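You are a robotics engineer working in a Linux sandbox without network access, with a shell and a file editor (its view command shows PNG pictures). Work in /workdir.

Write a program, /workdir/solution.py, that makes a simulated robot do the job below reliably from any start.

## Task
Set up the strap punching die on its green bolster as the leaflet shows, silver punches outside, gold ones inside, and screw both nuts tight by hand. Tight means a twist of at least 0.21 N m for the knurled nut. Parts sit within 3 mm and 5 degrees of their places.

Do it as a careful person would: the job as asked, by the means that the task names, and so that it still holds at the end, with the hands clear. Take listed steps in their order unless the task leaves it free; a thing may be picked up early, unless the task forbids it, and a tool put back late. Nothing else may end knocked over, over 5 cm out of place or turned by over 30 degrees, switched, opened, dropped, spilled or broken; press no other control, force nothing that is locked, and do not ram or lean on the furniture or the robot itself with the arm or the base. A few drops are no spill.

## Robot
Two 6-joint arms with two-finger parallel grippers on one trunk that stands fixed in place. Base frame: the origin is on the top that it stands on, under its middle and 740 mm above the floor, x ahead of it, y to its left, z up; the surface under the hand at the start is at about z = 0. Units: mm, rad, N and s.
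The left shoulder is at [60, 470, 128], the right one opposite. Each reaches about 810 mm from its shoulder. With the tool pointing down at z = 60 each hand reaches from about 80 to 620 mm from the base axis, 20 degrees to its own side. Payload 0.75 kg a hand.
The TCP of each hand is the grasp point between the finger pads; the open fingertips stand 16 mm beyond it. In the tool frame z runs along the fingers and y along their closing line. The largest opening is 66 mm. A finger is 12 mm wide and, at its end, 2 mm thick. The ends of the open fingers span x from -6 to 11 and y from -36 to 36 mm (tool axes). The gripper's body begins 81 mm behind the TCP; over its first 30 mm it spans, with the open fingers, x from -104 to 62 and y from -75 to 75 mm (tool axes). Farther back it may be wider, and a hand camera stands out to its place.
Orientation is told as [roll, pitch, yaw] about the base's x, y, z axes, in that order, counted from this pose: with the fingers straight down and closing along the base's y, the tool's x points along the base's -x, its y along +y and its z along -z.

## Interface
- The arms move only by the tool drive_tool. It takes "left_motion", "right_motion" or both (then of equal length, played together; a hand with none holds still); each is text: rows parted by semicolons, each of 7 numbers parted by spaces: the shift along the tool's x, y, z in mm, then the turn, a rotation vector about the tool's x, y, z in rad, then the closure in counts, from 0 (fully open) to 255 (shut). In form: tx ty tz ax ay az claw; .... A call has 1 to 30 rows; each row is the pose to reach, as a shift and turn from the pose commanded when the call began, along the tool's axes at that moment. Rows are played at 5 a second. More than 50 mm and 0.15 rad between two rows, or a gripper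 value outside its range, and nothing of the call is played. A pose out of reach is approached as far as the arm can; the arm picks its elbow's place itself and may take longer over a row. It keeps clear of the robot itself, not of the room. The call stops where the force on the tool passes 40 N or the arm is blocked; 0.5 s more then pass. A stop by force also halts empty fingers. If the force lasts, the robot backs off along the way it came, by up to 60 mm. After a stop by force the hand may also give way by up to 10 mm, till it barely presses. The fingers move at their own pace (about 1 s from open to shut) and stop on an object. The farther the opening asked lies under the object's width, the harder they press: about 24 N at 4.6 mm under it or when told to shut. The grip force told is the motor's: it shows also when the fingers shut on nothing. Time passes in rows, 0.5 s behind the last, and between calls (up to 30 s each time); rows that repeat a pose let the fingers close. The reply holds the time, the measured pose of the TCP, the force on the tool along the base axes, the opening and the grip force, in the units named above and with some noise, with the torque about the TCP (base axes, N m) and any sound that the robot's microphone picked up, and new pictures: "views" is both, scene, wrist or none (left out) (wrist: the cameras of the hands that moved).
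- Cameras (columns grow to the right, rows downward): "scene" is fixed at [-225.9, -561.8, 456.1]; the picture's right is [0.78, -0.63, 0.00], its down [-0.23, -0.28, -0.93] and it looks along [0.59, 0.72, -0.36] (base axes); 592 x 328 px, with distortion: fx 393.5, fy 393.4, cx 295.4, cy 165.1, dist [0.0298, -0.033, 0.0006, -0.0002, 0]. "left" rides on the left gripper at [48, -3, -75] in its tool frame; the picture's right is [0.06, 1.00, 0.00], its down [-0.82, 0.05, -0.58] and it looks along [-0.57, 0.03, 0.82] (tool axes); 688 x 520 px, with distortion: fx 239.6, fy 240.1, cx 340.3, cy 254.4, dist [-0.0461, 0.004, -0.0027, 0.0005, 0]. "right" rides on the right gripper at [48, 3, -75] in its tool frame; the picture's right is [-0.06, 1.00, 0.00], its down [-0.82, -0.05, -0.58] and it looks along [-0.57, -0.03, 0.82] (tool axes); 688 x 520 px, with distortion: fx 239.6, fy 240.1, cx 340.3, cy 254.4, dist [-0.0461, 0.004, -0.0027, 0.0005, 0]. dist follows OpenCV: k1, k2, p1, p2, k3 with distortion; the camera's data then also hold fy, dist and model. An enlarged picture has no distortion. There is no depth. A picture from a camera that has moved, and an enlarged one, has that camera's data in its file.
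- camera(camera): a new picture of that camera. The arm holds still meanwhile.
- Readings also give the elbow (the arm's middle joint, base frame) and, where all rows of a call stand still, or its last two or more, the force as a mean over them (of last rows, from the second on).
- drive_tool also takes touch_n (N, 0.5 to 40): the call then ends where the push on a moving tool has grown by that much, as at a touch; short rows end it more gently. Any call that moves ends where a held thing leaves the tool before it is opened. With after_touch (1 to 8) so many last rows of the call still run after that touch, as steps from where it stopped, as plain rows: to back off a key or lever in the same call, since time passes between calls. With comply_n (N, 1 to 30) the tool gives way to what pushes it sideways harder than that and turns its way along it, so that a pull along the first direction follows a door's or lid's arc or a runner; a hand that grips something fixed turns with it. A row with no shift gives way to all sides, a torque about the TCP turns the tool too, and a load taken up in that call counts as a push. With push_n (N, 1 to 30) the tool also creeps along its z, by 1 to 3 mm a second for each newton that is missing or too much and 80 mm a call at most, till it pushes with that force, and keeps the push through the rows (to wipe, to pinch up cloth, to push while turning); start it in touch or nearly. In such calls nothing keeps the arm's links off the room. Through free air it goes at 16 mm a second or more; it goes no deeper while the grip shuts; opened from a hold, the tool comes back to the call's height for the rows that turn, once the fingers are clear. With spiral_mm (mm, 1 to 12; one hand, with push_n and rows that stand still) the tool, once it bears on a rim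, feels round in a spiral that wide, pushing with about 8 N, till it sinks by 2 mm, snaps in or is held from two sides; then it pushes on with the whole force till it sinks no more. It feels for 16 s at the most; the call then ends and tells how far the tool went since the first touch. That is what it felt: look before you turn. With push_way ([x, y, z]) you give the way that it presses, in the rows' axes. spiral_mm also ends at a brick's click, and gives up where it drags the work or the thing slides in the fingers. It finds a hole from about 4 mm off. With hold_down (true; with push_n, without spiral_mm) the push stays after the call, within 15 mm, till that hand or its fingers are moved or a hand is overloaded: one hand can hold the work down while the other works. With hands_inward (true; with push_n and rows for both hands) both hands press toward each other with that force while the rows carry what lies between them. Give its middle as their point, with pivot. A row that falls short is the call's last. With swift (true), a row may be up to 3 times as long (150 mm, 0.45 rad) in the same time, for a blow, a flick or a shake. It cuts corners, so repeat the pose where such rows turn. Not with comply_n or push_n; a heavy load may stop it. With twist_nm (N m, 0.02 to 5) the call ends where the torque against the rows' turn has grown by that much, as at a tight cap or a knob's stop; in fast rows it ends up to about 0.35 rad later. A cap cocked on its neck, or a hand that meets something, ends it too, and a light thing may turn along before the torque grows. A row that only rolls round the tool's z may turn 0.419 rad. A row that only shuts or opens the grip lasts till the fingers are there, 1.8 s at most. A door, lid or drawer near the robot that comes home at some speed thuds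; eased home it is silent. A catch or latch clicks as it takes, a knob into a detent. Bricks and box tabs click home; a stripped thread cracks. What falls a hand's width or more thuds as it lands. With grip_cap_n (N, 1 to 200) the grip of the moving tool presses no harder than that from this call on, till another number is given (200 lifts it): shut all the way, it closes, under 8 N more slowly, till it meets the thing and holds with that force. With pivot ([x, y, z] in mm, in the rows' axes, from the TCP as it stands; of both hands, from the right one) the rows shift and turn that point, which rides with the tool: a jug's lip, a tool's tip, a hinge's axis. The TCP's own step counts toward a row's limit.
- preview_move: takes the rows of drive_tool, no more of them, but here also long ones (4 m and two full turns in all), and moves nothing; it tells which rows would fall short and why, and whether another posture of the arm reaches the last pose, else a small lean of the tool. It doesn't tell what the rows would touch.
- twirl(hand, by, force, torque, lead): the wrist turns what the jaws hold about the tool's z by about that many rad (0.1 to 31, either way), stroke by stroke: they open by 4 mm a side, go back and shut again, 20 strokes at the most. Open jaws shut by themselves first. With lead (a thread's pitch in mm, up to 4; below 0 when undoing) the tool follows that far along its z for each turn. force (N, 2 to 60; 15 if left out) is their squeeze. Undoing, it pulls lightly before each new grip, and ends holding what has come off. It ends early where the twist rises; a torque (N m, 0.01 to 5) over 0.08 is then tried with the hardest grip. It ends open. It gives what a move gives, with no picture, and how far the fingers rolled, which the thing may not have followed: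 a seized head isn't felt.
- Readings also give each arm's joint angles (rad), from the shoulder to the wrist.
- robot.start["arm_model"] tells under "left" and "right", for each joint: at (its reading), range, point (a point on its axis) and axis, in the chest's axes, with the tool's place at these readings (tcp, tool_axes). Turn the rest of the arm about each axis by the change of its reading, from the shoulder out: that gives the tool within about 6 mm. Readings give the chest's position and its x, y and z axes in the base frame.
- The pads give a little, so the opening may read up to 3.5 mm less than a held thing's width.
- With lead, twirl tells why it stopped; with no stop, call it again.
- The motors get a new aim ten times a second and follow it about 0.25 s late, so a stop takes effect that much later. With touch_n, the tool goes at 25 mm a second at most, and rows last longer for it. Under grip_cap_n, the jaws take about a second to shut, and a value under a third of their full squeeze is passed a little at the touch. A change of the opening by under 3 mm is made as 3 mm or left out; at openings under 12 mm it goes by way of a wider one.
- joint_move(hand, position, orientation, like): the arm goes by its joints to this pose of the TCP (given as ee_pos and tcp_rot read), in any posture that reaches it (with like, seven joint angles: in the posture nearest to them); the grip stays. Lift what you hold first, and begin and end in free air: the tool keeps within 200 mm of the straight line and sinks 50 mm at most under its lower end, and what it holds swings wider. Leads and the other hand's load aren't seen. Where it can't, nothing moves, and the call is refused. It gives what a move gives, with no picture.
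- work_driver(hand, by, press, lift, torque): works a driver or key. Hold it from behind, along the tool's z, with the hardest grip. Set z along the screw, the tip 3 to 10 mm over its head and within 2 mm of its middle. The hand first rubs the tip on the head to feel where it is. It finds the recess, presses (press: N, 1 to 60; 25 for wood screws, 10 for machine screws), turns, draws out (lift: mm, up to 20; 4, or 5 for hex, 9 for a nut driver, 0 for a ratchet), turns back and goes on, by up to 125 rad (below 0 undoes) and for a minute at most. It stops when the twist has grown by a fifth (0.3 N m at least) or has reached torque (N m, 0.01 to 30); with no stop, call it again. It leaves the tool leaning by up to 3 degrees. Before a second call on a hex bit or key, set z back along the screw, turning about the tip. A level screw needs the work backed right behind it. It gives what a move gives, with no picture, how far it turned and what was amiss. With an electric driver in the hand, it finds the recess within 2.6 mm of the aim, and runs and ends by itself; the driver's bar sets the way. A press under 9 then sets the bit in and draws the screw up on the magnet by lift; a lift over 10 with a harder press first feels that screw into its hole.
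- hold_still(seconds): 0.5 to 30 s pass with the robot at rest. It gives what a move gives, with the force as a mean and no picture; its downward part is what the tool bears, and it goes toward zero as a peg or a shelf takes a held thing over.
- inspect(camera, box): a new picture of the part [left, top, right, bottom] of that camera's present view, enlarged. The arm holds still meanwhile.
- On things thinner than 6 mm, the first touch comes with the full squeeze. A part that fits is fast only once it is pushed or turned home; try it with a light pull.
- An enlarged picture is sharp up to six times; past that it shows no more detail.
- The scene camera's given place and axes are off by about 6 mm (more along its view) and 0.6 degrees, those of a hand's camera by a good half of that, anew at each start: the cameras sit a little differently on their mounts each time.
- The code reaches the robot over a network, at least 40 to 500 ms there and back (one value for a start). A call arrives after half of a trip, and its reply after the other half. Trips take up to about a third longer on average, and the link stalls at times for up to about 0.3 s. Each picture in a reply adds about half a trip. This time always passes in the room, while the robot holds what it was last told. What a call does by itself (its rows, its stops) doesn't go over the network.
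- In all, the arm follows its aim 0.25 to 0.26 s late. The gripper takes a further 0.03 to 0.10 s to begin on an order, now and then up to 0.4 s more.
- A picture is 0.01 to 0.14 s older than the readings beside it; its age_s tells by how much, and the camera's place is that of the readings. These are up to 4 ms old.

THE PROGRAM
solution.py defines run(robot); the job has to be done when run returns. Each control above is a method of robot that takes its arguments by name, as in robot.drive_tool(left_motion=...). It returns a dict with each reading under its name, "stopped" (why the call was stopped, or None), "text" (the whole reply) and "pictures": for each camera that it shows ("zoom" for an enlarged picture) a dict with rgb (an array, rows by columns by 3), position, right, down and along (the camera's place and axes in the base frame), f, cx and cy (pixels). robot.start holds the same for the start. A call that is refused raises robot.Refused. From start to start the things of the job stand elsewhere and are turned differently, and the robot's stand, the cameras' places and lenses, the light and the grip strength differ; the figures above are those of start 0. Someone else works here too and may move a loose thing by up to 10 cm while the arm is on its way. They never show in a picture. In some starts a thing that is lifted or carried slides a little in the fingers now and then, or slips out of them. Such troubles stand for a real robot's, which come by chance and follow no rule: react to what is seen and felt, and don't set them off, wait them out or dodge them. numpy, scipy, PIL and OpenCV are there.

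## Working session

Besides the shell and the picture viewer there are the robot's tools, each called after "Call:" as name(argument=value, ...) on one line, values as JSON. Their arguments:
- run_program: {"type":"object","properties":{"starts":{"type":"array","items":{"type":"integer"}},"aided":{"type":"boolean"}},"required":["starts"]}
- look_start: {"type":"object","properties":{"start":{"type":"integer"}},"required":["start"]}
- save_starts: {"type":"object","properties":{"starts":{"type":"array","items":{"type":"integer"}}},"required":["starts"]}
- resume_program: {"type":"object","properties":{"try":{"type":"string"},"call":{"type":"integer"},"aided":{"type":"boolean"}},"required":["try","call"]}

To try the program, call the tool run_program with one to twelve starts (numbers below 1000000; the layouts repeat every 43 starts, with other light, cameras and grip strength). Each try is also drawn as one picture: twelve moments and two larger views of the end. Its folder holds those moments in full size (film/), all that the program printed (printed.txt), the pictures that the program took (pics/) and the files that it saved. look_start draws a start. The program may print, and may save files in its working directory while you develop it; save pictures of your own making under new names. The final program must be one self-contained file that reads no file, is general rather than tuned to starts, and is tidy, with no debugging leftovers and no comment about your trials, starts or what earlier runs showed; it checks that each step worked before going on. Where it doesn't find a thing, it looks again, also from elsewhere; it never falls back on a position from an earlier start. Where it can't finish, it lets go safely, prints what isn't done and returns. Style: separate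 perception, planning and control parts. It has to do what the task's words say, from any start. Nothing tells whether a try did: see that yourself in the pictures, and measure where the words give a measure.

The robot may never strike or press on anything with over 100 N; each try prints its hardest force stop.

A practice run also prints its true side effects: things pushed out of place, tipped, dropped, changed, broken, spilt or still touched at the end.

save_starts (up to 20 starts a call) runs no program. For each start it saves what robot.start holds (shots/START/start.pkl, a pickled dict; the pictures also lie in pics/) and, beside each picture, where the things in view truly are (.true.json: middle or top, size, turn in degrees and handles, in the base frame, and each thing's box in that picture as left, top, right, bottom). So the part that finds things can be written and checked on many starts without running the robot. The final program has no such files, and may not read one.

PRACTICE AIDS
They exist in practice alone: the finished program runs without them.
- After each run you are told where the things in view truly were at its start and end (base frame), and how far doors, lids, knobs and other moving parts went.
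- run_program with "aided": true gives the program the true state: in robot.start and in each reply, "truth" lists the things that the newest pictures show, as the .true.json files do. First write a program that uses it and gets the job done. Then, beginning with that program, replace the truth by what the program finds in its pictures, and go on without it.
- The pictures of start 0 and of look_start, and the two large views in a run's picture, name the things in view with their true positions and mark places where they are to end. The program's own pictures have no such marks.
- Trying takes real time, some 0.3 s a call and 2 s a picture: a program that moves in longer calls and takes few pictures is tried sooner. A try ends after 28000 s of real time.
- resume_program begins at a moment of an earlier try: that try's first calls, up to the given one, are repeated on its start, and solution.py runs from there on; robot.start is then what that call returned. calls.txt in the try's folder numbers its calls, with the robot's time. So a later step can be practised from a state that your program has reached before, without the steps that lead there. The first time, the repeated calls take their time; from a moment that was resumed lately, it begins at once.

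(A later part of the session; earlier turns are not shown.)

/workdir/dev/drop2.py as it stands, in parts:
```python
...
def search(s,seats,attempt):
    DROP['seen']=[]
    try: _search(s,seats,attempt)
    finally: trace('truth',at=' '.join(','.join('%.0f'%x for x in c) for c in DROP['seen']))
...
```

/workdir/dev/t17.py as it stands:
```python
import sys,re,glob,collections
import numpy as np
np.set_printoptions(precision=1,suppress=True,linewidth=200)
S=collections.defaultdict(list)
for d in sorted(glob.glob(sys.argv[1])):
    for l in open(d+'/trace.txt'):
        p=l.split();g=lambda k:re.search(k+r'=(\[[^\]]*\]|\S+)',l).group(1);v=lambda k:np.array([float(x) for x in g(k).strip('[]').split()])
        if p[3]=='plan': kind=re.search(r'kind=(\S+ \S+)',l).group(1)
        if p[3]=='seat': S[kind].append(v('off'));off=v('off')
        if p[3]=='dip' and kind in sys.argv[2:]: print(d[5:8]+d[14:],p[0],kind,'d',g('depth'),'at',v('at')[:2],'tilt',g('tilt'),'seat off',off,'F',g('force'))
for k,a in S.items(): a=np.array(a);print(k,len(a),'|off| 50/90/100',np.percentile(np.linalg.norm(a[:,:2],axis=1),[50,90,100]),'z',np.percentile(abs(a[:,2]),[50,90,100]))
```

Call:
run_program(starts=[16,17,19,20,21,22], aided=true)

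```text
start 16: the program ran to its end; ended at 3019 s after 1595 calls; force stops 0; side effects: none; picture: runs/018_start16/film.png
truly, at the start (base frame, mm): cutting pad middle [144.0, -101.0, 6.0], turned 95.0 degrees; guide plate middle [447.0, 5.0, 6.0], turned -106.0 degrees; striker bar middle [455.0, -267.0, 5.0], turned 86.0 degrees; wide hole punch middle [375.0, -288.0, 34.0], turned -93.0 degrees; fine hole punch middle [373.0, -332.0, 34.0], turned -93.0 degrees; fine hole punch middle [325.0, -285.0, 34.0], turned -93.0 degrees; wide hole punch middle [321.0, -373.0, 34.0], turned -93.0 degrees; gauge peg middle [323.0, -329.0, 45.0], turned -93.0 degrees; spacer bush middle [213.0, 207.0, 8.0], turned -146.0 degrees; die spring middle [394.0, 224.0, 20.0], turned 173.0 degrees; gauge peg middle [370.0, -375.0, 45.0], turned -93.0 degrees; spacer bush middle [277.0, 89.0, 8.0], turned 37.0 degrees; die spring middle [349.0, 150.0, 20.0], turned 169.0 degrees; knurled nut middle [245.0, -129.0, 8.0], turned 72.0 degrees; knurled nut middle [167.0, -377.0, 8.0], turned 58.0 degrees; punch stand middle [348.0, -330.0, 22.0], turned -93.0 degrees
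truly, at the end (base frame, mm): cutting pad middle [316.0, -109.0, 24.0], turned 90.0 degrees; guide plate middle [315.0, -110.0, 44.0], turned 90.0 degrees; striker bar middle [314.0, -111.0, 95.0], turned 90.0 degrees; wide hole punch middle [315.0, -63.0, 59.0], turned -45.0 degrees; fine hole punch middle [315.0, -126.0, 59.0], turned -60.0 degrees; fine hole punch middle [315.0, -94.0, 59.0], turned -75.0 degrees; wide hole punch middle [315.0, -158.0, 59.0], turned -79.0 degrees; spacer bush middle [315.0, -22.0, 30.0], turned -144.0 degrees; die spring middle [314.0, -22.0, 70.0], turned 143.0 degrees; gauge peg middle [357.0, -150.0, 23.0], turned -75.0 degrees; spacer bush middle [315.0, -198.0, 30.0], turned -110.0 degrees; die spring middle [316.0, -198.0, 70.0], turned -68.0 degrees; knurled nut middle [315.0, -22.0, 107.0], turned 129.0 degrees; knurled nut middle [167.0, -377.0, 8.0], turned 58.0 degrees; slotted loop middle [260.0, -520.0, 24.0], turned -1.0 degrees; slotted loop middle [350.0, -520.0, 24.0], turned 1.0 degrees
Setback: dropped on purpose
Setback: the cutting pad cannot be reached
Setback: the cutting pad cannot be reached
Setback: dropped on purpose
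Setback: dropped on purpose
Setback: dropped on purpose
Setback: the die spring is not where it was
Setback: dropped on purpose
Setback: no knurled nut was found
Setback: no knurled nut was found
Setback: no knurled nut was found
Setback: no knurled nut was found
Setback: no knurled nut was found
Stopped: the knurled nut could not be fitted. Not done: knurled nut.
real 5018 s, cpu 410 s, 414 MB

start 17: the program ran to its end; ended at 1893 s after 945 calls; force stops 0; side effects: none; picture: runs/018_start17/film.png
truly, at the start (base frame, mm): cutting pad middle [167.0, 216.0, 6.0], turned 29.0 degrees; guide plate middle [431.0, 157.0, 6.0], turned -99.0 degrees; striker bar middle [451.0, -116.0, 5.0], turned -101.0 degrees; wide hole punch middle [350.0, -228.0, 34.0], turned -80.0 degrees; fine hole punch middle [358.0, -272.0, 34.0], turned -80.0 degrees; fine hole punch middle [301.0, -237.0, 34.0], turned -80.0 degrees; wide hole punch middle [316.0, -324.0, 34.0], turned -80.0 degrees; gauge peg middle [308.0, -280.0, 45.0], turned -80.0 degrees; spacer bush middle [350.0, 307.0, 8.0], turned 9.0 degrees; die spring middle [192.0, -76.0, 20.0], turned 136.0 degrees; gauge peg middle [365.0, -315.0, 45.0], turned -80.0 degrees; spacer bush middle [204.0, -3.0, 8.0], turned -11.0 degrees; die spring middle [293.0, 183.0, 20.0], turned -126.0 degrees; knurled nut middle [235.0, -128.0, 8.0], turned -6.0 degrees; knurled nut middle [224.0, -199.0, 8.0], turned -97.0 degrees; punch stand middle [333.0, -276.0, 22.0], turned -80.0 degrees
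truly, at the end (base frame, mm): cutting pad middle [315.0, -10.0, 24.0], turned 90.0 degrees; guide plate middle [315.0, -10.0, 44.0], turned -90.0 degrees; striker bar middle [315.0, -11.0, 95.0], turned -90.0 degrees; wide hole punch middle [315.0, 38.0, 59.0], turned -46.0 degrees; fine hole punch middle [315.0, 6.0, 59.0], turned -10.0 degrees; fine hole punch middle [315.0, -26.0, 59.0], turned -60.0 degrees; gauge peg middle [357.0, -50.0, 23.0], turned 60.0 degrees; die spring middle [314.0, -99.0, 70.0], turned 128.0 degrees; gauge peg middle [357.0, 30.0, 23.0], turned -33.0 degrees; spacer bush middle [315.0, -98.0, 30.0], turned -11.0 degrees; die spring middle [315.0, 78.0, 70.0], turned -140.0 degrees; knurled nut middle [315.0, 78.0, 107.0], turned 15.0 degrees; knurled nut middle [315.0, -98.0, 107.0], turned -64.0 degrees; slotted loop middle [260.0, -420.0, 24.0], turned -1.0 degrees; slotted loop middle [260.0, -480.0, 24.0], turned 1.0 degrees; slotted loop middle [260.0, -540.0, 24.0], turned 0.0 degrees
Setback: dropped on purpose
Setback: dropped on purpose
The die is set up and both nuts are tight.
real 3197 s, cpu 134 s, 410 MB

start 19: the program ran to its end; ended at 1423 s after 677 calls; force stops 0; side effects: none; picture: runs/018_start19/film.png
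truly, at the start (base frame, mm): cutting pad middle [92.0, 150.0, 6.0], turned -92.0 degrees; guide plate middle [406.0, 21.0, 6.0], turned -81.0 degrees; striker bar middle [424.0, -220.0, 5.0], turned -75.0 degrees; wide hole punch middle [299.0, -221.0, 34.0], turned -73.0 degrees; fine hole punch middle [312.0, -264.0, 34.0], turned -73.0 degrees; fine hole punch middle [252.0, -236.0, 34.0], turned -73.0 degrees; wide hole punch middle [278.0, -320.0, 34.0], turned -73.0 degrees; gauge peg middle [265.0, -278.0, 45.0], turned -73.0 degrees; spacer bush middle [273.0, 202.0, 8.0], turned -132.0 degrees; die spring middle [78.0, -11.0, 20.0], turned -113.0 degrees; gauge peg middle [325.0, -306.0, 45.0], turned -73.0 degrees; spacer bush middle [237.0, -118.0, 8.0], turned -88.0 degrees; die spring middle [172.0, -57.0, 20.0], turned 150.0 degrees; knurled nut middle [181.0, -242.0, 8.0], turned -39.0 degrees; knurled nut middle [95.0, -198.0, 8.0], turned 53.0 degrees; punch stand middle [288.0, -271.0, 22.0], turned -73.0 degrees
truly, at the end (base frame, mm): cutting pad middle [315.0, -61.0, 24.0], turned -90.0 degrees; guide plate middle [406.0, 21.0, 6.0], turned -81.0 degrees; striker bar middle [424.0, -220.0, 5.0], turned -75.0 degrees; wide hole punch middle [300.0, -221.0, 34.0], turned -73.0 degrees; fine hole punch middle [313.0, -263.0, 34.0], turned -73.0 degrees; fine hole punch middle [252.0, -236.0, 34.0], turned -73.0 degrees; wide hole punch middle [278.0, -320.0, 34.0], turned -73.0 degrees; gauge peg middle [357.0, -100.0, 23.0], turned 60.0 degrees; spacer bush middle [273.0, 202.0, 8.0], turned -132.0 degrees; die spring middle [78.0, -11.0, 20.0], turned -113.0 degrees; gauge peg middle [344.0, -251.0, 8.0], turned 61.0 degrees; spacer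 bush middle [237.0, -118.0, 8.0], turned -88.0 degrees; die spring middle [172.0, -57.0, 20.0], turned 150.0 degrees; knurled nut middle [181.0, -242.0, 8.0], turned -39.0 degrees; knurled nut middle [95.0, -198.0, 8.0], turned 53.0 degrees; slotted loop middle [260.0, -470.0, 24.0], turned -1.0 degrees
Setback: dropped on purpose
Setback: dropped on purpose
Setback: no gauge peg was found
Setback: no gauge peg was found
Setback: the gauge peg cannot be reached
Setback: no gauge peg was found
Setback: no gauge peg was found
Stopped: the gauge peg could not be fitted. Not done: gauge peg, spacer bush, spacer bush, guide plate, gold punch, gold punch, silver punch, silver punch, die spring, die spring, striker bar, knurled nut, knurled nut.
real 2242 s, cpu 218 s, 415 MB

start 20: the program ran to its end; ended at 2745 s after 1408 calls; force stops 0; side effects: pd guide was dropped, not set down; pd spring1 was dropped, not set down; pd nut0 was dropped, not set down; picture: runs/018_start20/film.png
truly, at the start (base frame, mm): cutting pad middle [394.0, 378.0, 6.0], turned 172.0 degrees; guide plate middle [438.0, 179.0, 6.0], turned -92.0 degrees; striker bar middle [422.0, -48.0, 5.0], turned 85.0 degrees; wide hole punch middle [368.0, -237.0, 34.0], turned -85.0 degrees; fine hole punch middle [372.0, -281.0, 34.0], turned -85.0 degrees; fine hole punch middle [318.0, -242.0, 34.0], turned -85.0 degrees; wide hole punch middle [326.0, -329.0, 34.0], turned -85.0 degrees; gauge peg middle [322.0, -286.0, 45.0], turned -85.0 degrees; spacer bush middle [137.0, 214.0, 8.0], turned -131.0 degrees; die spring middle [232.0, 329.0, 20.0], turned -138.0 degrees; gauge peg middle [376.0, -325.0, 45.0], turned -85.0 degrees; spacer bush middle [145.0, 102.0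, 8.0], turned 75.0 degrees; die spring middle [183.0, -14.0, 20.0], turned -59.0 degrees; knurled nut middle [218.0, -119.0, 8.0], turned 131.0 degrees; knurled nut middle [139.0, -136.0, 8.0], turned 170.0 degrees; punch stand middle [347.0, -283.0, 22.0], turned -85.0 degrees
truly, at the end (base frame, mm): cutting pad middle [316.0, -10.0, 24.0], turned 90.0 degrees; guide plate middle [315.0, -10.0, 44.0], turned -90.0 degrees; striker bar middle [315.0, -10.0, 95.0], turned 90.0 degrees; wide hole punch middle [316.0, -57.0, 59.0], turned -31.0 degrees; fine hole punch middle [315.0, -25.0, 59.0], turned -83.0 degrees; fine hole punch middle [316.0, 7.0, 59.0], turned -32.0 degrees; wide hole punch middle [316.0, 38.0, 59.0], turned -75.0 degrees; gauge peg middle [357.0, -50.0, 23.0], turned 20.0 degrees; spacer bush middle [315.0, 78.0, 30.0], turned -146.0 degrees; die spring middle [315.0, 77.0, 70.0], turned -153.0 degrees; gauge peg middle [357.0, 30.0, 23.0], turned 134.0 degrees; spacer bush middle [315.0, -98.0, 30.0], turned 69.0 degrees; die spring middle [315.0, -99.0, 70.0], turned -180.0 degrees; knurled nut middle [315.0, 78.0, 107.0], turned -113.0 degrees; knurled nut middle [315.0, -98.0, 107.0], turned -165.0 degrees; slotted loop middle [260.0, -420.0, 24.0], turned -1.0 degrees
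Setback: dropped on purpose
Setback: dropped on purpose
Setback: the spacer bush is not where it was
Setback: dropped on purpose
Setback: the right arm did not arrive: stopped in row 7 (right hand): the held thing left the tool; the commanded pose is now the measured one
Setback: dropped on purpose
Setback: dropped on purpose
Setback: the right arm did not arrive: stopped in row 6 (right hand): the held thing left the tool; the commanded pose is now the measured one
Setback: dropped on purpose
Setback: the knurled nut is not where it was
The die is set up and both nuts are tight.
real 4560 s, cpu 251 s, 410 MB

start 21: the program ran to its end; ended at 2073 s after 1074 calls; force stops 0; side effects: none; picture: runs/018_start21/film.png
truly, at the start (base frame, mm): cutting pad middle [245.0, 213.0, 6.0], turned -86.0 degrees; guide plate middle [435.0, 113.0, 6.0], turned -100.0 degrees; striker bar middle [457.0, -127.0, 5.0], turned -84.0 degrees; wide hole punch middle [377.0, -239.0, 34.0], turned -108.0 degrees; fine hole punch middle [363.0, -281.0, 34.0], turned -108.0 degrees; fine hole punch middle [329.0, -223.0, 34.0], turned -108.0 degrees; wide hole punch middle [302.0, -307.0, 34.0], turned -108.0 degrees; gauge peg middle [315.0, -265.0, 45.0], turned -108.0 degrees; spacer bush middle [212.0, -54.0, 8.0], turned -156.0 degrees; die spring middle [133.0, 14.0, 20.0], turned -19.0 degrees; gauge peg middle [349.0, -322.0, 45.0], turned -108.0 degrees; spacer bush middle [141.0, 227.0, 8.0], turned -125.0 degrees; die spring middle [419.0, 292.0, 20.0], turned -69.0 degrees; knurled nut middle [190.0, -158.0, 8.0], turned 101.0 degrees; knurled nut middle [124.0, -164.0, 8.0], turned 144.0 degrees; punch stand middle [339.0, -273.0, 22.0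], turned -108.0 degrees
truly, at the end (base frame, mm): cutting pad middle [314.0, -9.0, 24.0], turned -90.0 degrees; guide plate middle [315.0, -10.0, 44.0], turned 90.0 degrees; striker bar middle [457.0, -127.0, 5.0], turned -84.0 degrees; wide hole punch middle [376.0, -239.0, 34.0], turned -108.0 degrees; fine hole punch middle [344.0, -70.0, 46.0], turned -75.0 degrees; fine hole punch middle [315.0, -26.0, 59.0], turned -75.0 degrees; wide hole punch middle [301.0, -307.0, 34.0], turned -108.0 degrees; gauge peg middle [357.0, -50.0, 23.0], turned -150.0 degrees; spacer bush middle [315.0, -98.0, 30.0], turned -157.0 degrees; die spring middle [133.0, 14.0, 20.0], turned -19.0 degrees; gauge peg middle [357.0, 30.0, 23.0], turned -97.0 degrees; spacer bush middle [315.0, 78.0, 30.0], turned -54.0 degrees; die spring middle [419.0, 292.0, 20.0], turned -69.0 degrees; knurled nut middle [190.0, -158.0, 8.0], turned 101.0 degrees; knurled nut middle [124.0, -164.0, 8.0], turned 144.0 degrees; slotted loop middle [260.0, -420.0, 24.0], turned -1.0 degrees
Setback: dropped on purpose
Setback: the gauge peg is not where it was
Setback: dropped on purpose
Setback: dropped on purpose
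Setback: dropped on purpose
Setback: no gold punch was found
Setback: no gold punch was found
Setback: no gold punch was found
Setback: no gold punch was found
Setback: no gold punch was found
Stopped: the gold punch could not be fitted. Not done: gold punch, silver punch, silver punch, die spring, die spring, striker bar, knurled nut, knurled nut.
real 3414 s, cpu 373 s, 414 MB

start 22: the program ran to its end; ended at 1897 s after 1083 calls; force stops 0; side effects: none; picture: runs/018_start22/film.png
truly, at the start (base frame, mm): cutting pad middle [172.0, -18.0, 6.0], turned 77.0 degrees; guide plate middle [142.0, 235.0, 6.0], turned 84.0 degrees; striker bar middle [437.0, -171.0, 5.0], turned 110.0 degrees; wide hole punch middle [351.0, -197.0, 34.0], turned -89.0 degrees; fine hole punch middle [351.0, -241.0, 34.0], turned -89.0 degrees; fine hole punch middle [301.0, -197.0, 34.0], turned -89.0 degrees; wide hole punch middle [302.0, -285.0, 34.0], turned -89.0 degrees; gauge peg middle [301.0, -241.0, 45.0], turned -89.0 degrees; spacer bush middle [278.0, 177.0, 8.0], turned -170.0 degrees; die spring middle [248.0, 9.0, 20.0], turned -45.0 degrees; gauge peg middle [352.0, -285.0, 45.0], turned -89.0 degrees; spacer bush middle [234.0, 171.0, 8.0], turned -4.0 degrees; die spring middle [293.0, 247.0, 20.0], turned -79.0 degrees; knurled nut middle [240.0, -237.0, 8.0], turned -86.0 degrees; knurled nut middle [281.0, -356.0, 8.0], turned 150.0 degrees; punch stand middle [326.0, -241.0, 22.0], turned -89.0 degrees
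truly, at the end (base frame, mm): cutting pad middle [315.0, -10.0, 24.0], turned 90.0 degrees; guide plate middle [315.0, -10.0, 44.0], turned 90.0 degrees; striker bar middle [315.0, -11.0, 95.0], turned 90.0 degrees; wide hole punch middle [315.0, -57.0, 59.0], turned -45.0 degrees; fine hole punch middle [315.0, -25.0, 59.0], turned -90.0 degrees; fine hole punch middle [315.0, 7.0, 59.0], turned -60.0 degrees; wide hole punch middle [315.0, 39.0, 59.0], turned -68.0 degrees; gauge peg middle [357.0, 30.0, 23.0], turned -165.0 degrees; die spring middle [314.0, -98.0, 70.0], turned 30.0 degrees; gauge peg middle [357.0, -50.0, 23.0], turned -120.0 degrees; spacer bush middle [315.0, -98.0, 30.0], turned -56.0 degrees; die spring middle [315.0, 78.0, 70.0], turned -49.0 degrees; knurled nut middle [315.0, -98.0, 107.0], turned -17.0 degrees; knurled nut middle [315.0, 78.0, 107.0], turned -170.0 degrees; slotted loop middle [260.0, -420.0, 24.0], turned -1.0 degrees; slotted loop middle [260.0, -480.0, 24.0], turned 1.0 degrees
Setback: dropped on purpose
Setback: dropped on purpose
Setback: dropped on purpose
Setback: the knurled nut would not go into place
The die is set up and both nuts are tight.
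real 3502 s, cpu 159 s, 412 MB
```

```bash
cd /workdir && cp -r src keep/src_018 && python3 dev/sum.py 018_start16 018_start19 018_start21 | sed -E 's/(h[0-9]L?)+/h/g' | cut -c1-900
```

```text
== 018_start16
 S
15 t109 pad r,0 c0.14 p7p7p7h [22:DROP at [140. -97.  93.]] S X0.29@140,-99,6/0.2 X0.22@311,-108,22/3.1 X0.29@141,-99,6/0.0 X0.44@522,13,20/4.1 {144,-99,6}
55 t312 pad None cinf  [56:cutting pad cannot be reached] S X0.29@141,-99,6/0.7 X0.22@311,-108,23/3.1 X0.20@512,-618,32/0.5 X0.29@140,-99,5/0.0 X0.49@522,-172,25/8.5 {144,-99,6}
91 t455 pad None cinf  [92:cutting pad cannot be reached] S X0.73@141,-99,6/0.1 {144,-99,6}
111 t530 pad r,0 c0.14 p7p7p7h d2.0 h d4.8 H2/8 ck0.76(0.5,0.6,-0.7)
139 t581 peg r,0 c0.97 p6p6p6h [146:DROP at [ 343. -286.  143.]] S X0.63@370,-374,52/0.0 X0.03@362,-66,40/0.0 X0.04@363,-149,40/0.0 X0.04@313,-325,52/0.0 X0.63@341,-288,66/0.0 {343,-289,59 371,-375,45}
185 t784 peg r,0 c0.98 p6p5p5h d4.5 H3/11 ck0.64(-0.1,0.3,-0.0)
201 t820 peg r,0 c1.06 p6p6p5h d4.5 H3/11 ck0.63(-0.4,-0.1,-0.4)
220 t865 bush l,11 c1.14 p6p6p6h d4.2 H3/6 ck0.58(0.4,-0.5,1.4)
236 t916 bush r,11 c1.61 p6p5p6h d8.9 H-1/4 ck0.60(0.6,-0.3,0.3)
252 t971 plate r,11 c3.42 p7p7p7h d5.2 H3/11 ck0.80(-0.3,-0.5,-0.6)
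268 t1028 punch r,0 c0.03 p4p4p4h d3.8 H3/11 ck0.44(0.4,0.8,-0.6)
287 t1072 punch r,0 c0.18 p3p4p4h d3.2 H4/13 ck0.43(-0.0,0.3,-0.7)
303 t1108 punch r,0 c0.12 p3p3p4h [310:DROP at [ 333. -243.  200.]] S X0.54@375,-284,53/0.0 X0.10@313,-67,92/0.0 X0.10@311,-155,99/0.0 X0.11@313,-327,53/0.0 X0.54@332,-244,48/0.0 {377,-286,34 334,-245,29}
363 t1314 punch r,0 c0.49 p3p3p4h d4.7 H3/8 ck0.47(-0.1,0.2,0.0)
379 t1355 punch r,0 c1.73 p4p5p5h d-1.6 h d-1.6 h d3.6 H4/14 ck0.51(0.0,0.0,-0.1)
419 t1419 spring l,11 c1.15 p6p6p6h [426:DROP at [344.  92. 170.]] S X0.73@390,225,20/0.0 X0.05@305,-24,84/0.0 X0.07@304,-194,91/0.0 X0.46@254,188,12/90. {394,224,20 258,187,11}
459 t1600 spring l,11 c1.16 p6p6p5h d5.6 H5/5 ck0.65(-0.1,-0.8,0.4)
475 t1645 spring l,36 c4.48 tilt[90. 90.] p3p3p2 [480:die spring is not where it was] S X0.07@305,-196,84/0.0 X0.47@255,184,12/90. {314,-22,70 258,187,11}
504 t1756 spring l,36 c4.48 tilt[90. 90.] p3p3p3h
512 t1786 spring l,45 c0.39 tilt[90.  0.] p5p5p4h
520 t1824 spring r,0 c0.49 p7p6p6h d5.5 H2/12 ck0.60(0.7,0.5,-0.3)
539 t1885 bar r,0 c1.24 p5p5p6h d4.7 H4/2 ck0.54(-0.6,0.6,-0.4)
558 t1923 nut r,0 c0.96 p6p5p4h [565:DROP at [ 243. -126.  148.]] S X0.67@243,-126,9/0.0 X0.11@314,-24,120/0.0 X0.12@310,-191,109/0.0 X0.17@313,-24,115/90. X0.29@283,-70,37/90. X0.66@243,-126,9/0.0 X0.24@281,-150,37/90. {246,-127,8 167,-377,8}
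609 t2171 nut r,11 c1.73 p5p5p4h d4.3 H2/15
632 t2217 nut r c0.04 p6p5p5 n7.0 n6.2 n4.9 n3.8 n2.7 n1.7 n0.3! n-0.1 T0.37 ck0.73(-0.6,-0.2,-0.2) [684:nurled nut was found] S X0.13@311,-194,116/0.0 X0.00@116,-548,15/90. X0.20@306,-204,115/90. X0.27@519,7,15/90. X0.25@280,-152,37/90. {315,-22,107 167,-377,8} [720:nurled nut was found] S X0.13@311,-200,120/0.0 X0.26@276,-124,37/90. {315,-22,107 167,-377,8} [748:nurled nut was found] S X0.14@311,-194,116/0.0 X0.17@314,-30,115/90. X0.24@281,-148,37/90. X0.22@308,-215,65/90. X0.19@518,-89,15/90. {315,-22,107 167,-377,8} [786:nurled nut was found] S X0.21@491,-605,15/90. X0.16@312,-203,109/0.0 X0.00@112,-548,15/90. X0.19@302,-202,115/90. X0.24@271,-143,37/90. X0.27@519,7,15/90. {315,-22,107 167,-377,8} [826:nurled nut was found]
== 018_start19
 S
15 t120 pad l,11 c5.83 p7p6p7h [22:DROP at [ 89. 149. 125.]] S X0.74@83,150,4/0.1 {87,150,6}
42 t255 pad l,12 c5.81 p7p7p6h d2.9 H2/18 ck0.74(-0.3,-0.5,-1.1)
61 t302 peg r,0 c0.97 p5p5p5h [68:DROP at [ 357. -208.  106.]] S X0.59@265,-279,52/0.0 X0.04@350,-19,30/0.0 X0.05@359,-101,30/0.0 X0.04@327,-310,52/0.0 X0.36@337,-247,8/90. X0.20@241,-125,8/90. X0.38@265,-279,52/180 {265,-278,45 344,-251,8}
109 t572 peg r,0 c0.94 p5p5p5h d4.2 H3/8 ck0.61(-0.2,-0.3,-0.7) [141:auge peg was found] S X0.04@351,-20,37/0.0 X0.05@258,-285,52/0.0 X0.34@337,-247,8/90. X0.22@231,-116,22/0.0 {357,-100,23 344,-251,8} [170:auge peg was found] S X0.04@352,-15,34/0.0 X0.05@257,-283,52/0.0 X0.39@337,-248,8/90. X0.22@273,200,22/0.0 {357,-100,23 344,-251,8}
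202 t1004 peg None cinf  [203:gauge peg cannot be reached] S X0.04@352,-19,37/0.0 X0.06@256,-281,52/0.0 X0.44@354,-100,30/180 X0.35@337,-248,8/90. X0.22@234,-123,22/0.0 X0.17@270,204,8/180 {357,-100,23 344,-251,8} [242:auge peg was found] S X0.04@353,-20,44/0.0 X0.05@330,-305,52/0.0 X0.45@355,-101,30/180 X0.35@337,-248,8/90. X0.21@234,-123,22/0.0 {357,-100,23 344,-251,8} [275:auge peg was found]
== 018_start21
 S
15 t113 pad l,0 c0.15 p7p7p6h d4.2 H2/20 ck0.76(-0.6,0.5,-0.9)
37 t186 peg r,0 c0.94 p6p6p6h [44:DROP at [ 385. -153.  122.]] S X0.64@315,-265,52/0.0 X0.05@348,27,44/0.0 X0.03@352,-52,37/0.0 X0.03@348,-329,52/0.0 X0.42@417,-144,8/90. {315,-265,45 423,-140,8}
79 t395 peg r,0 c0.95 p6p6p6h d3.3 H3/15 ck0.67(0.4,0.6,0.0)
95 t436 peg r,0 c5.79 tilt[90. 90.] p5p0 [98:gauge peg is not where it was] S X0.06@354,23,37/0.0 X0.06@352,-323,52/0.0 X0.43@395,-121,8/90. {357,-50,23 401,-118,8}
128 t578 peg r,0 c36.7 tilt[90. 90.] p4p5p5h
136 t611 peg r,35 c0.47 tilt[90.  0.] p5p5p5h d6.2 H2/14
153 t660 peg r,0 c2.45 p6p6p6h d4.4 H1/28 ck0.65(0.5,0.5,0.2)
175 t706 bush l,0 c0.49 p7p6p6h [182:DROP at [247. 115. 172.]] S X0.70@212,123,8/0.0 X0.70@212,-55,8/0.0 {}
204 t841 bush l,0 c0.50 p7p6p6h d4.5 H3/4 ck0.65(-0.0,-0.2,0.4)
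220 t887 bush r,0 c0.50 p6p6p6h d8.2 H1/4 ck0.61(-0.1,0.1,0.7)
236 t934 plate l,0 c1.40 p7p7p7h [243:DROP at [428. 105. 154.]] S X0.76@426,103,6/0.1 {428,103,6}
261 t1033 plate l,0 c1.78 p7p7p7h d3.4 H2/4 ck0.80(-0.1,0.1,-0.7)
277 t1083 punch r,0 c0.03 p3p4p5h [284:DROP at [339. -68. 150.]] S X0.62@328,-223,53/0.0 X0.08@314,6,96/0.0 X0.06@314,-26,92/0.0 X0.04@315,-268,53/0.0 X0.23@331,-68,58/84. X0.26@329,-224,53/180 X0.11@487,-600,8/84. {344,-70,46 329,-223,34}
327 t1337 punch r,0 c0.04 p5p4p5h d4.2 H4/7 ck0.49(0.4,0.2,0.2) [346:old punch was found] S X0.09@314,6,96/0.0 X0.03@366,-275,53/0.0 X0.23@331,-68,58/84. X0.10@500,-618,8/84. {344,-70,46 315,-26,59} [375:old punch was found] S X0.09@314,5,92/0.0 X0.05@351,-323,53/0.0 X0.17@325,-2,38/84. X0.20@331,-68,58/84. X0.07@305,-28,58/84. X0.08@505,-554,8/84. {344,-70,46 315,-26,59} [411:old punch was found] S X0.09@314,5,92/0.0 X0.04@328,-219,53/0.0 X0.20@331,-69,58/84. X0.21@332,-60,38/84. X0.11@487,-599,8/84. {344,-70,46 315,-26,59} [444:old punch was found] S X0.08@314,6,99/0.0 X0.04@324,-223,53/0.0 X0.24@331,-68,58/84. X0.10@491,-614,9/180 {344,-70,46 315,-26,59} [472:old punch was found]
```

```bash
cd /workdir && python3 dev/sum.py 018_start17 018_start20 018_start22 | sed -E 's/(h[0-9]L?)+/h/g' | cut -c1-700; grep -c "held thing left" runs/*/replies.txt | grep -v ":0"; grep -l "" runs/*/replies.txt | wc -l
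```

```text
== 018_start17
 S
15 t124 pad l,0 c0.28 p7p7p6h d3.2 H2/15 ck0.74(0.2,0.1,-1.0)
34 t198 peg r,0 c0.98 p6p6p5h [41:DROP at [ 385. -238.  117.]] S X0.62@308,-279,52/0.0 X0.03@342,34,44/0.0 X0.04@343,-50,40/0.0 X0.05@374,-312,52/0.0 X0.49@396,-196,8/90. {308,-280,45 402,-205,8}
74 t425 peg r,0 c0.95 p6p6p5h d3.8 H1/5 ck0.62(-0.2,-0.5,-0.5)
99 t488 peg r,0 c21.3 tilt[90. 90.] p3p4p4h
107 t523 peg r,35 c0.43 tilt[90.  0.] p5p5p5h d4.7 H2/10
124 t587 peg r,0 c2.51 p6p6p5h d5.0 H0/26 ck0.59(-0.2,-0.1,-0.3)
143 t639 bush l,0 c0.44 p6p6p5h d5.8 H1/3 ck0.63(0.5,0.5,0.5)
159 t693 bush r,0 c0.46 p6p5p5h d5.0 H1/5 ck0.62(-0.1,0.2,0.8)
178 t749 plate l,0 c1.07 p8p7p7h d6.8 H3/6 ck0.80(-0.3,0.3,-0.6)
194 t799 punch r,0 c0.10 p3p3p4h [201:DROP at [ 364. -161.  156.]] S X0.53@300,-235,53/0.0 X0.06@311,9,99/0.0 X0.06@310,-26,96/0.0 X0.05@299,-285,53/0.0 X0.53@315,-161,8/84. {336,-164,6 301,-237,34}
234 t1029 punch r,0 c0.01 p4p4p5h d1.2 h d9.2 H3/16 ck0.43(0.1,0.6,0.4)
256 t1085 punch r,5 c10.5 tilt[85. 85.] p5p5p5h
264 t1124 punch r,30 c0.32 tilt[85.  0.] p4p4p3h d6.0 H2/11
281 t1169 punch r,0 c0.80 p4p4p5h d0.9 h d8.0 H6/5 ck0.47(-0.3,0.6,0.0)
300 t1212 punch r,0 c0.10 p3p3p4h d3.5 H4/5 ck0.49(-0.1,0.4,-0.0)
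319 t1261 punch r,11 c1.16 p4p4p3h d5.3 H3/10 ck0.47(-0.1,0.1,0.7)
344 t1318 spring r,0 c0.42 p6p6p6h d4.8 H3/3 ck0.62(-0.2,0.1,0.0)
360 t1358 spring l,0 c0.42 p6p6p6h d4.8 H2/14 ck0.65(0.5,-0.3,-0.2)
376 t1406 bar r,0 c0.76 p5p5p5h d5.9 H3/20 ck0.55(-0.3,0.9,-0.5)
392 t1454 nut r,0 c0.49 p6p5p5h d4.5 H3/13
406 t1497 nut r c0.01 p6p6p4 n7.0 n5.6 n4.7 n3.6 n2.2 n1.2 n0.1! n0.1 T0.40 ck0.73(0.2,0.1,0.3)
443 t1652 nut r,24 c2.66 p5p4p4h d2.1 h d8.2 H2/12
460 t1705 nut l c0.00 p6p6p5 n7.0 n6.3 n5.0 n3.7 n2.7 n1.1 n0.4! n-0.6 T0.38 ck0.60(0.2,0.3,-0.1)
== 018_start20
 S
15 t121 pad l,0 c0.09 p7p7p7h d1.9 h d4.6 H2/4 ck0.78(0.5,-0.2,-1.0)
34 t195 peg r,0 c0.98 p6p6p5h [41:DROP at [362. -67. 117.]] S X0.64@377,-323,52/0.0 X0.06@355,32,37/0.0 X0.05@353,-47,30/0.0 X0.05@315,-284,52/0.0 X0.65@358,-67,44/0.0 {358,-69,37 376,-325,45}
74 t418 peg r,0 c0.56 p6p6p6h d-0.1 h d0.7 h d3.1 H4/20 ck0.63(-0.1,0.1,-0.4)
102 t482 peg r,11 c5.37 p5p6p5h d6.8 H4/14 ck0.60(0.2,0.4,0.4)
130 t543 bush l,0 c0.45 p7p6p6h [137:DROP at [154. 194. 150.]] S X0.72@134,194,8/0.0 X0.72@145,103,8/0.0 {134,193,8 145,102,8}
159 t679 bush l,0 c0.45 p7p6p6h d4.0 H3/4 ck0.61(0.4,-0.4,0.6)
178 t728 bush r,11 c1.21 p6p0 [181:spacer bush is not where it was] S X0.73@81,152,8/0.0 {315,78,30 81,151,8}
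199 t828 bush r,11 c2.57 p6p6p6h d3.2 H3/5 ck0.56(0.2,0.2,1.4)
215 t897 plate l,0 c1.13 p8p8p8h [222:DROP at [421. 131. 162.]] S X0.80@420,134,12/3.0 {420,132,12}
240 t1003 plate l,3 c1.52 p8p8p8h d4.5 H4/2 ck0.81(-0.1,-0.3,-0.8)
256 t1046 punch r,0 c0.09 p4p4p4 [262:right arm did not arrive: stopped in row 7 (ri] S X0.53@319,-240,53/0.0 X0.52@373,-279,53/0.0 {315,-10,44}
281 t1171 punch r,0 c0.09 p3p4p4h d4.3 H5/9 ck0.45(0.1,0.8,-0.5)
303 t1223 punch r,0 c0.99 p4p4p5h d3.0 H5/22 ck0.45(0.1,0.7,-0.2)
322 t1265 punch r,0 c0.46 p4p4p4h [329:DROP at [ 348. -145.  207.]] S X0.54@368,-235,53/0.0 X0.18@314,42,99/0.0 X0.10@314,-58,99/0.0 X0.14@313,-288,53/0.0 X0.44@347,-147,48/0.0 {367,-237,34 346,-149,29}
387 t1488 punch r,0 c0.45 p3p3p4h d2.5 H5/13 ck0.50(0.1,0.2,0.2)
406 t1540 punch r,11 c1.29 p4p4p4h d1.4 h d6.4 H3/20 ck0.52(0.1,-0.2,0.5)
431 t1590 spring r,0 c0.41 p6p6p6h [438:DROP at [185.  -8. 165.]] S X0.75@232,330,20/0.0 X0.09@310,84,77/0.0 X0.07@307,-92,94/0.0 X0.45@238,-50,12/90. {232,329,20 237,-53,11}
472 t1770 spring l,0 c0.42 p6p6p6h d1.6 h d9.0 H4/5 ck0.68(0.4,-1.3,0.3)
491 t1823 spring l,45 c1.82 tilt[90.  0.] p5p5p5h
499 t1862 spring r,11 c1.61 p7p6p6 [505:right arm did not arrive: stopped in row 6 (ri] S X0.76@91,121,20/0.0 {315,77,70 91,121,20}
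521 t1967 spring r,11 c1.48 p6p6p6h d4.0 H2/6 ck0.65(0.0,0.1,0.3)
540 t2024 bar r,0 c1.88 p5p5p5h d-0.3 h d4.0 H8/20 ck0.53(0.5,1.0,-1.2)
571 t2081 nut r,0 c0.47 p5p5p4h [578:DROP at [ 219. -115.  153.]] S X0.65@140,-135,9/0.0 X0.52@198,-150,6/180 {197,-152,8 139,-136,8}
596 t2208 nut r,0 c0.49 p6p5p4h d3.2 H1/17
613 t2251 nut r c0.01 p6p6p5 n7.6 n6.3 n5.3 n4.4 n3.0 n1.9 n1.0! n0.3 T0.32 ck0.68(0.3,0.4,2.5)
654 t2392 nut r,36 c4.69 tilt[180.  90.] p4p4p4h
662 t2437 nut l,45 c0.37 tilt[90.  0.] p1 [664:knurled nut is not where it was] S X0.70@115,106,9/0.0 {115,105,8 315,-98,107}
678 t2549 nut l,0 c0.43 p6p6p5h d2.3 h d8.6 H2/7
698 t2602 nut l c0.01 p7p7p6 n7.9 n6.7 n5.5 n4.4 n3.3 n2.0 n0.9! n-0.4 T0.35 ck0.64(-0.1,0.0,-0.7)
== 018_start22
 S
15 t113 pad r,0 c0.08 p7p7p6h d2.9 H3/18 ck0.75(0.5,0.2,-0.6)
43 t202 peg r,0 c0.94 p6p6p5h d2.2 h d8.2 H3/15 ck0.64(-0.1,0.7,-0.1)
68 t247 peg r,11 c3.64 p6p5p4h d0.8 h d7.6 H3/27 ck0.60(-0.1,0.2,0.6)
90 t289 bush l,0 c0.55 p6p6p5h d4.6 H3/5 ck0.64(-0.1,-0.5,0.0)
106 t342 bush l,24 c3.23 p6p6p6h d4.1 H8/6 ck0.61(0.3,-0.6,0.1)
122 t393 plate l,0 c1.14 p8p8p7h d2.3 h d10.3 H3/17 ck0.82(0.1,-0.2,-0.7)
144 t438 punch r,0 c0.06 p3p4p4h d5.2 H3/12 ck0.45(0.2,0.7,-0.1)
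160 t480 punch r,0 c1.03 p4p3p5h d3.1 H4/8 ck0.44(0.1,0.8,-0.1)
176 t516 punch r,0 c0.10 p4p4p4h [183:DROP at [ 326. -231.  202.]] S X0.52@356,-194,53/0.0 X0.12@320,42,85/0.0 X0.11@314,-59,96/0.0 X0.15@308,-236,53/0.0 X0.53@324,-233,92/0.0 {350,-197,34 317,-234,73}
239 t722 punch r,0 c0.09 p3p3p4h d5.8 H5/12 ck0.51(-0.3,0.3,-0.5)
261 t770 punch r,11 c1.17 p3p3p3h d1.7 h d8.3 H4/16 ck0.47(0.1,0.6,0.8)
283 t810 spring l,0 c0.41 p7p6p6h [290:DROP at [299. 246. 170.]] S X0.75@342,298,20/0.0 X0.75@252,9,20/0.0 {248,9,20 337,296,20}
310 t924 spring l,0 c0.41 p7p6p6h d3.6 H3/8 ck0.64(0.5,-0.4,-0.2)
326 t964 spring r,0 c1.03 p6p6p6h d4.8 H3/10 ck0.62(-0.6,0.6,-0.2)
342 t1013 bar r,0 c0.65 p4p4p5h d3.4 H2/24 ck0.52(-0.3,0.8,-0.4)
358 t1051 nut r,0 c0.58 p6p6p5h [365:DROP at [ 326. -267.  174.]] S X0.62@247,-235,9/0.0 X0.16@322,83,113/0.0 X0.15@318,-104,109/0.0 X0.65@326,-268,53/0.0 {240,-237,8 319,-270,52}
403 t1232 nut r,0 c0.55 p5p5p5h d6.8 H3/14
426 t1278 nut r c0.01 p6p6p4 n7.1 n5.9 n4.2 n3.7 n2.4 n0.9 n0.2! n-0.3 T0.33 ck0.71(0.5,0.2,0.3)
472 t1429 nut r,24 c2.52 p5p5p5h d1.8 h d2.2 h d1.9 h d2.5 h d2.1 h d2.2 h d2.1 h d2.4 h d2.0 h d1.9 h d2.1 h d2.3 h d1.3 h d2.2 h d0.9 h d2.4 h d-0.9 h d2.5  [596:knurled nut would not go into place]h S X0.64@169,-33,9/0.0 {315,-98,107 165,-35,8}
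612 t1666 nut l,0 c0.42 p6p6p5h d1.3 h d1.3 h d4.3 H3/21
641 t1730 nut l c0.01 p7p6p5 n7.2 n6.0 n4.8 n3.8 n2.6 n1.4 n1.0! n0.2 T0.37 ck0.63(0.9,0.7,-1.4)
runs/010_start2/replies.txt:1
runs/014_start7/replies.txt:1
runs/015_start0/replies.txt:1
runs/015_start1/replies.txt:3
runs/015_start3/replies.txt:1
runs/015_start4/replies.txt:2
runs/015_start5/replies.txt:1
runs/015_start7/replies.txt:1
runs/016_start6/replies.txt:1
runs/017_start6/replies.txt:2
runs/017_start8/replies.txt:1
runs/018_start20/replies.txt:2
34
```

```bash
cd /workdir && python3 - <<'E'
import re,glob
for f in sorted(glob.glob('runs/01[4-8]*/replies.txt')):
    blocks=open(f).read().split('== ')
    for i,b in enumerate(blocks):
        if 'held thing left' in b:
            n=int(b.split()[0]);h='left' if '(left hand)' in b else 'right'
            prev=[x for x in blocks[:i] if h+'_ee_pos' in x][-3:]
            tr=[l for l in open(f.replace('replies','trace')) if ' plan ' in l and int(l.split()[1][1:])<n] if 'c' in open(f.replace('replies','trace')).readline().split()[1] else []
            print(f[5:-12],n,h,re.search(r'stopped in row \d+',b).group(0),[re.search(h+r'_ee_pos: (\[.*?\])',x).group(1) for x in prev[-1:]+[b]],[re.search(h+r'_grip_width: (\S+)',x).group(1) for x in prev+[b]],re.search(r'kind=(\S+ \S+)',tr[-1]).group(1) if tr else '')
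E
```

```text
014_start7 70 right stopped in row 6 ['[168.5, 23.5, 20.1]', '[169.8, 26.0, 53.4]'] ['60.1', '60.1', '38.9', '0.0'] cutting pad
015_start0 521 right stopped in row 6 ['[315.9, -1.5, 126.0]', '[335.8, -13.3, 124.7]'] ['28.3', '28.3', '28.3', '0.0'] knurled nut
015_start1 212 left stopped in row 6 ['[354.0, 153.5, 21.2]', '[354.5, 153.4, 57.2]'] ['43.7', '43.7', '23.0', '0.0'] spacer bush
015_start1 584 right stopped in row 6 ['[316.5, -101.7, 127.9]', '[334.8, -114.7, 126.2]'] ['28.3', '28.3', '28.3', '0.0'] knurled nut
015_start1 720 left stopped in row 6 ['[314.8, 77.5, 132.5]', '[296.1, 67.6, 130.9]'] ['29.0', '29.0', '28.6', '0.0'] knurled nut
015_start3 679 left stopped in row 6 ['[314.1, 30.1, 129.4]', '[294.5, 19.5, 128.4]'] ['28.6', '28.6', '28.3', '0.0'] knurled nut
015_start4 457 left stopped in row 7 ['[316.5, 132.3, 127.0]', '[297.7, 119.5, 124.0]'] ['28.5', '28.5', '28.5', '0.0'] knurled nut
015_start4 542 right stopped in row 6 ['[313.2, -43.0, 129.7]', '[332.4, -53.6, 126.8]'] ['28.2', '28.2', '28.2', '0.0'] knurled nut
015_start5 595 left stopped in row 6 ['[313.9, 77.7, 124.4]', '[293.1, 65.1, 122.6]'] ['28.9', '28.9', '28.9', '0.0'] knurled nut
015_start7 355 left stopped in row 5 ['[243.7, 340.0, 70.1]', '[243.2, 340.4, 154.5]'] ['44.6', '23.4', '23.4', '0.0'] die spring
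016_start6 138 right stopped in row 6 ['[231.1, -223.7, 21.3]', '[232.3, -221.6, 58.6]'] ['49.9', '49.9', '28.1', '0.0'] 
017_start6 281 right stopped in row 8 ['[395.6, -317.1, 63.8]', '[394.8, -316.1, 111.8]'] ['33.9', '33.9', '12.9', '0.0'] gold punch
017_start6 1011 right stopped in row 8 ['[316.7, -25.0, 129.3]', '[331.4, -34.4, 129.1]'] ['28.9', '28.9', '28.9', '0.0'] screw nut
017_start8 315 right stopped in row 6 ['[361.5, -369.6, 63.5]', '[361.7, -368.4, 97.8]'] ['33.6', '33.6', '12.6', '0.0'] gold punch
018_start20 537 right stopped in row 7 ['[372.8, -279.7, 62.6]', '[374.2, -279.7, 109.4]'] ['34.0', '34.0', '12.6', '0.0'] gold punch
018_start20 978 right stopped in row 6 ['[89.4, 123.9, 34.5]', '[90.1, 124.1, 62.7]'] ['44.5', '44.5', '23.5', '0.0'] die spring
```

```bash
cd /workdir && python3 dev/t17.py 'runs/018_start2[02]' 'knurled nut' | cut -c1-170; python3 dev/t17.py 'runs/018_start1[67]' 'knurled nut' | grep start | cut -c1-170; sed -n 472,490p runs/018_start22/trace.txt | cut -c1-200; grep "found kind=knurled" runs/018_start16/trace.txt | cut -c1-150
```

```text
01820 611 knurled nut d 3.21 at [0.4 1.2] tilt 0.50 seat off [0.5 0.4 0.5] F [-1.1, -1.5, 2.7]
01820 693 knurled nut d 2.28 at [ 0.5 -0.5] tilt 0.41 seat off [ 0.3 -0.1  0.3] F [-2.3, 4.6, 0.7]
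01820 696 knurled nut d 8.57 at [ 0.9 -1.2] tilt 0.97 seat off [ 0.3 -0.4  0. ] F [-1.7, 3.7, 2.9]
01822 424 knurled nut d 6.80 at [0.4 0.4] tilt 0.78 seat off [0.3 0.6 0.1] F [-5.2, -6.4, -0.4]
01822 484 knurled nut d 1.78 at [0.1 0.4] tilt 0.25 seat off [-0.5  0.   0.1] F [-1.3, -1.8, 2.5]
01822 487 knurled nut d 2.17 at [0.3 1.1] tilt 0.23 seat off [-0.1 -0.1  0.2] F [-4.1, -7.2, 5.7]
01822 499 knurled nut d 1.94 at [0.8 0.9] tilt 0.83 seat off [-0.6 -0.3  0. ] F [-0.2, -2.9, 1.4]
01822 502 knurled nut d 2.48 at [0.5 0.6] tilt 0.62 seat off [-0.5 -0.1  0.3] F [-3.4, -6.7, 5.1]
01822 517 knurled nut d 2.10 at [0.  0.2] tilt 0.49 seat off [-0.5  0.2  0.1] F [-5.6, -11.2, 1.6]
01822 520 knurled nut d 2.21 at [0.4 1.2] tilt 0.40 seat off [-0.5 -0.1  0.3] F [-5.7, -12.3, 3.0]
01822 529 knurled nut d 2.12 at [ 0.9 -0.7] tilt 0.27 seat off [-0.4  0.5 -0.1] F [-7.5, -16.2, -2.8]
01822 532 knurled nut d 2.43 at [1.4 0.9] tilt 0.40 seat off [-0.4  0.   0.2] F [-0.4, -2.8, 6.5]
01822 544 knurled nut d 1.97 at [-1.3  0.1] tilt 0.34 seat off [-0.5  0.4  0.1] F [-5.3, -10.0, -0.2]
01822 547 knurled nut d 1.91 at [-1.3  0.1] tilt 0.34 seat off [-0.5  0.5  0.1] F [-3.5, -7.7, 4.5]
01822 556 knurled nut d 2.10 at [ 1.  -1.4] tilt 0.24 seat off [-0.5  0.3 -0.1] F [-5.2, -9.9, -0.1]
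01822 559 knurled nut d 2.26 at [ 1.3 -0.1] tilt 0.37 seat off [-0.2  0.   0.1] F [-4.8, -9.6, 5.2]
01822 568 knurled nut d 1.26 at [-0.2  1.4] tilt 0.09 seat off [-0.2  0.1  0.3] F [-0.3, -0.4, 3.3]
01822 571 knurled nut d 2.16 at [-0.1  1.8] tilt 0.17 seat off [-0.5  0.1  0.3] F [-3.1, -5.4, 5.0]
01822 580 knurled nut d 0.87 at [-0.3 -0.6] tilt 0.39 seat off [-0.2  0.3  0.1] F [-2.9, -8.1, -0.9]
01822 583 knurled nut d 2.39 at [ 0.  -0.1] tilt 0.66 seat off [-0.4  0.5 -0. ] F [-2.1, -2.9, 6.3]
01822 592 knurled nut d -0.94 at [1.8 1.4] tilt 0.37 seat off [-0.4 -0.3  0. ] F [0.5, 1.4, 2.8]
01822 595 knurled nut d 2.47 at [1.6 0.9] tilt 0.32 seat off [-0.5  0.   0.1] F [-2.9, -5.6, 5.0]
01822 624 knurled nut d 1.26 at [-0.2  0.3] tilt 0.70 seat off [ 0.5 -0.2  0.1] F [-7.9, 10.1, 4.1]
01822 627 knurled nut d 1.27 at [-0.1  0.2] tilt 0.53 seat off [ 0.4 -0.2  0. ] F [-7.1, 11.2, 9.8]
01822 639 knurled nut d 4.33 at [ 1.1 -1.7] tilt 0.36 seat off [ 0.6 -0.5  0. ] F [-0.5, 0.8, 1.4]
cutting pad 11 |off| 50/90/100 [0.8 0.9 0.9] z [0.2 0.3 0.3]
gauge peg 25 |off| 50/90/100 [0.6 1.1 1.2] z [0.3 0.7 0.7]
spacer bush 13 |off| 50/90/100 [0.5 1.3 1.4] z [0.5 0.7 1.1]
guide plate 8 |off| 50/90/100 [0.3 0.4 0.4] z [0.3 0.4 0.4]
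gold punch 15 |off| 50/90/100 [0.3 0.7 0.7] z [0.1 0.2 0.9]
silver punch 20 |off| 50/90/100 [0.8 1.2 1.4] z [0.3 0.6 0.8]
die spring 14 |off| 50/90/100 [0.3 0.5 0.6] z [0.4 0.6 0.7]
striker bar 11 |off| 50/90/100 [0.3 0.5 0.5] z [0.4 0.7 0.8]
knurled nut 58 |off| 50/90/100 [0.6 1.  1.1] z [0.2 1.2 2.3]
472 c803 t1429 plan kind=knurled nut y=88.00 cost=2.52 to=[318.09  79.68 100.  ] drag=False tilts=[0. 0.] how=('right', 24)
473 c807 t1439 pick support=0.85 clarity=0.59 moved=[ 0.6   0.96 -0.94]
474 c810 t1444 pick support=0.81 clarity=0.56 moved=[ 0.53  0.06 -1.06]
475 c811 t1445 down miss=[ 0.02 -0.12 -0.  ]
476 c812 t1445 pick support=0.80 clarity=0.53 moved=[ 0.17  0.28 -0.94]
477 c813 t1447 grip opening=28.60 miss=[-0.24 -0.45 -0.52]
478 c815 t1449 hand support=0.87 sought=63 hold=None change=[-0.96 -0.29  1.66 -0.06 -1.01  0.04]
479 c820 t1462 hand support=0.90 sought=63 hold=None change=[ 0.09  0.15  0.29  0.09 -0.11 -0.05]
480 c820 t1462 seat off=[-0.61 -0.85  2.11]
481 c820 t1462 line error=0.11 miss=[-0.06  0.09 -0.05  0.01  0.03  0.02] dq=[-0.5   3.68  3.6   0.63 -5.42 -0.03]
482 c822 t1463 hand support=0.89 sought=64 hold=None change=[-0.02 -0.02  0.03 -0.16  0.16  0.05]
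483 c822 t1463 seat off=[-0.48  0.04  0.07]
484 c822 t1463 dip depth=1.78 at=[ 0.11  0.39 12.72] tilt=0.25 force=[-1.3, -1.8, 2.5]
485 c824 t1465 hand support=0.90 sought=63 hold=None change=[-0.07 -0.46 -0.06 -0.02 -0.13  0.06]
486 c824 t1465 seat off=[-0.15 -0.05  0.22]
487 c824 t1465 dip depth=2.17 at=[ 0.28  1.08 12.33] tilt=0.23 force=[-4.1, -7.2, 5.7]
488 c827 t1470 hand support=0.94 sought=63 hold=None change=[-0.26  0.27  0.4   0.   -0.11 -0.03]
489 c827 t1470 seat off=[-0.36 -0.18  0.41]
490 c827 t1470 line error=0.88 miss=[-0.35  0.8  -0.08  0.14 -0.25  0.04] dq=[-1.65 -0.95 -4.88  0.6   4.45 -1.24]
13 c57 t109 found kind=knurled nut scores=[(0.87, 242, -127), (0.71, 165, -377), (0.23, 50, 355), (0.15, 50, -361)]
36 c102 t208 found kind=knurled nut scores=[(0.8, 242, -128), (0.74, 165, -377), (0.22, 26, -364), (0.2, 50, -363)]
69 c168 t351 found kind=knurled nut scores=[(0.9, 242, -127), (0.8, 165, -377), (0.31, 406, -504), (0.14, 501, 607)]
105 c237 t494 found kind=knurled nut scores=[(0.79, 242, -128), (0.75, 165, -377), (0.27, 69, -361), (0.23, 80, 361)]
159 c320 t640 found kind=knurled nut scores=[(0.82, 242, -128), (0.75, 165, -377), (0.23, 25, -364), (0.17, 61, 363)]
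321 c619 t1168 found kind=knurled nut scores=[(0.83, 242, -128), (0.64, 165, -377), (0.19, 58, 362), (0.19, 50, -362)]
437 c803 t1489 found kind=knurled nut scores=[(0.83, 242, -128), (0.73, 165, -377), (0.19, 20, 362), (0.17, 57, 361)]
490 c916 t1698 found kind=knurled nut scores=[(0.89, 242, -127), (0.83, 165, -377), (0.22, 407, -505), (0.09, 534, -612)]
574 c1080 t1989 found kind=knurled nut scores=[(0.85, 243, -126), (0.7, 165, -377), (0.25, 56, -363), (0.23, 26, -364)]
692 c1305 t2419 found kind=knurled nut scores=[(0.82, 165, -377), (0.3, 30, -361), (0.3, 495, -601)]
728 c1386 t2588 found kind=knurled nut scores=[(0.81, 165, -377), (0.31, 69, -361), (0.24, 25, -366)]
756 c1440 t2701 found kind=knurled nut scores=[(0.71, 165, -377), (0.18, 52, -362), (0.17, 21, 362)]
794 c1528 t2870 found kind=knurled nut scores=[(0.33, 493, -600), (0.19, 409, -528), (0.14, 505, 607)]
```

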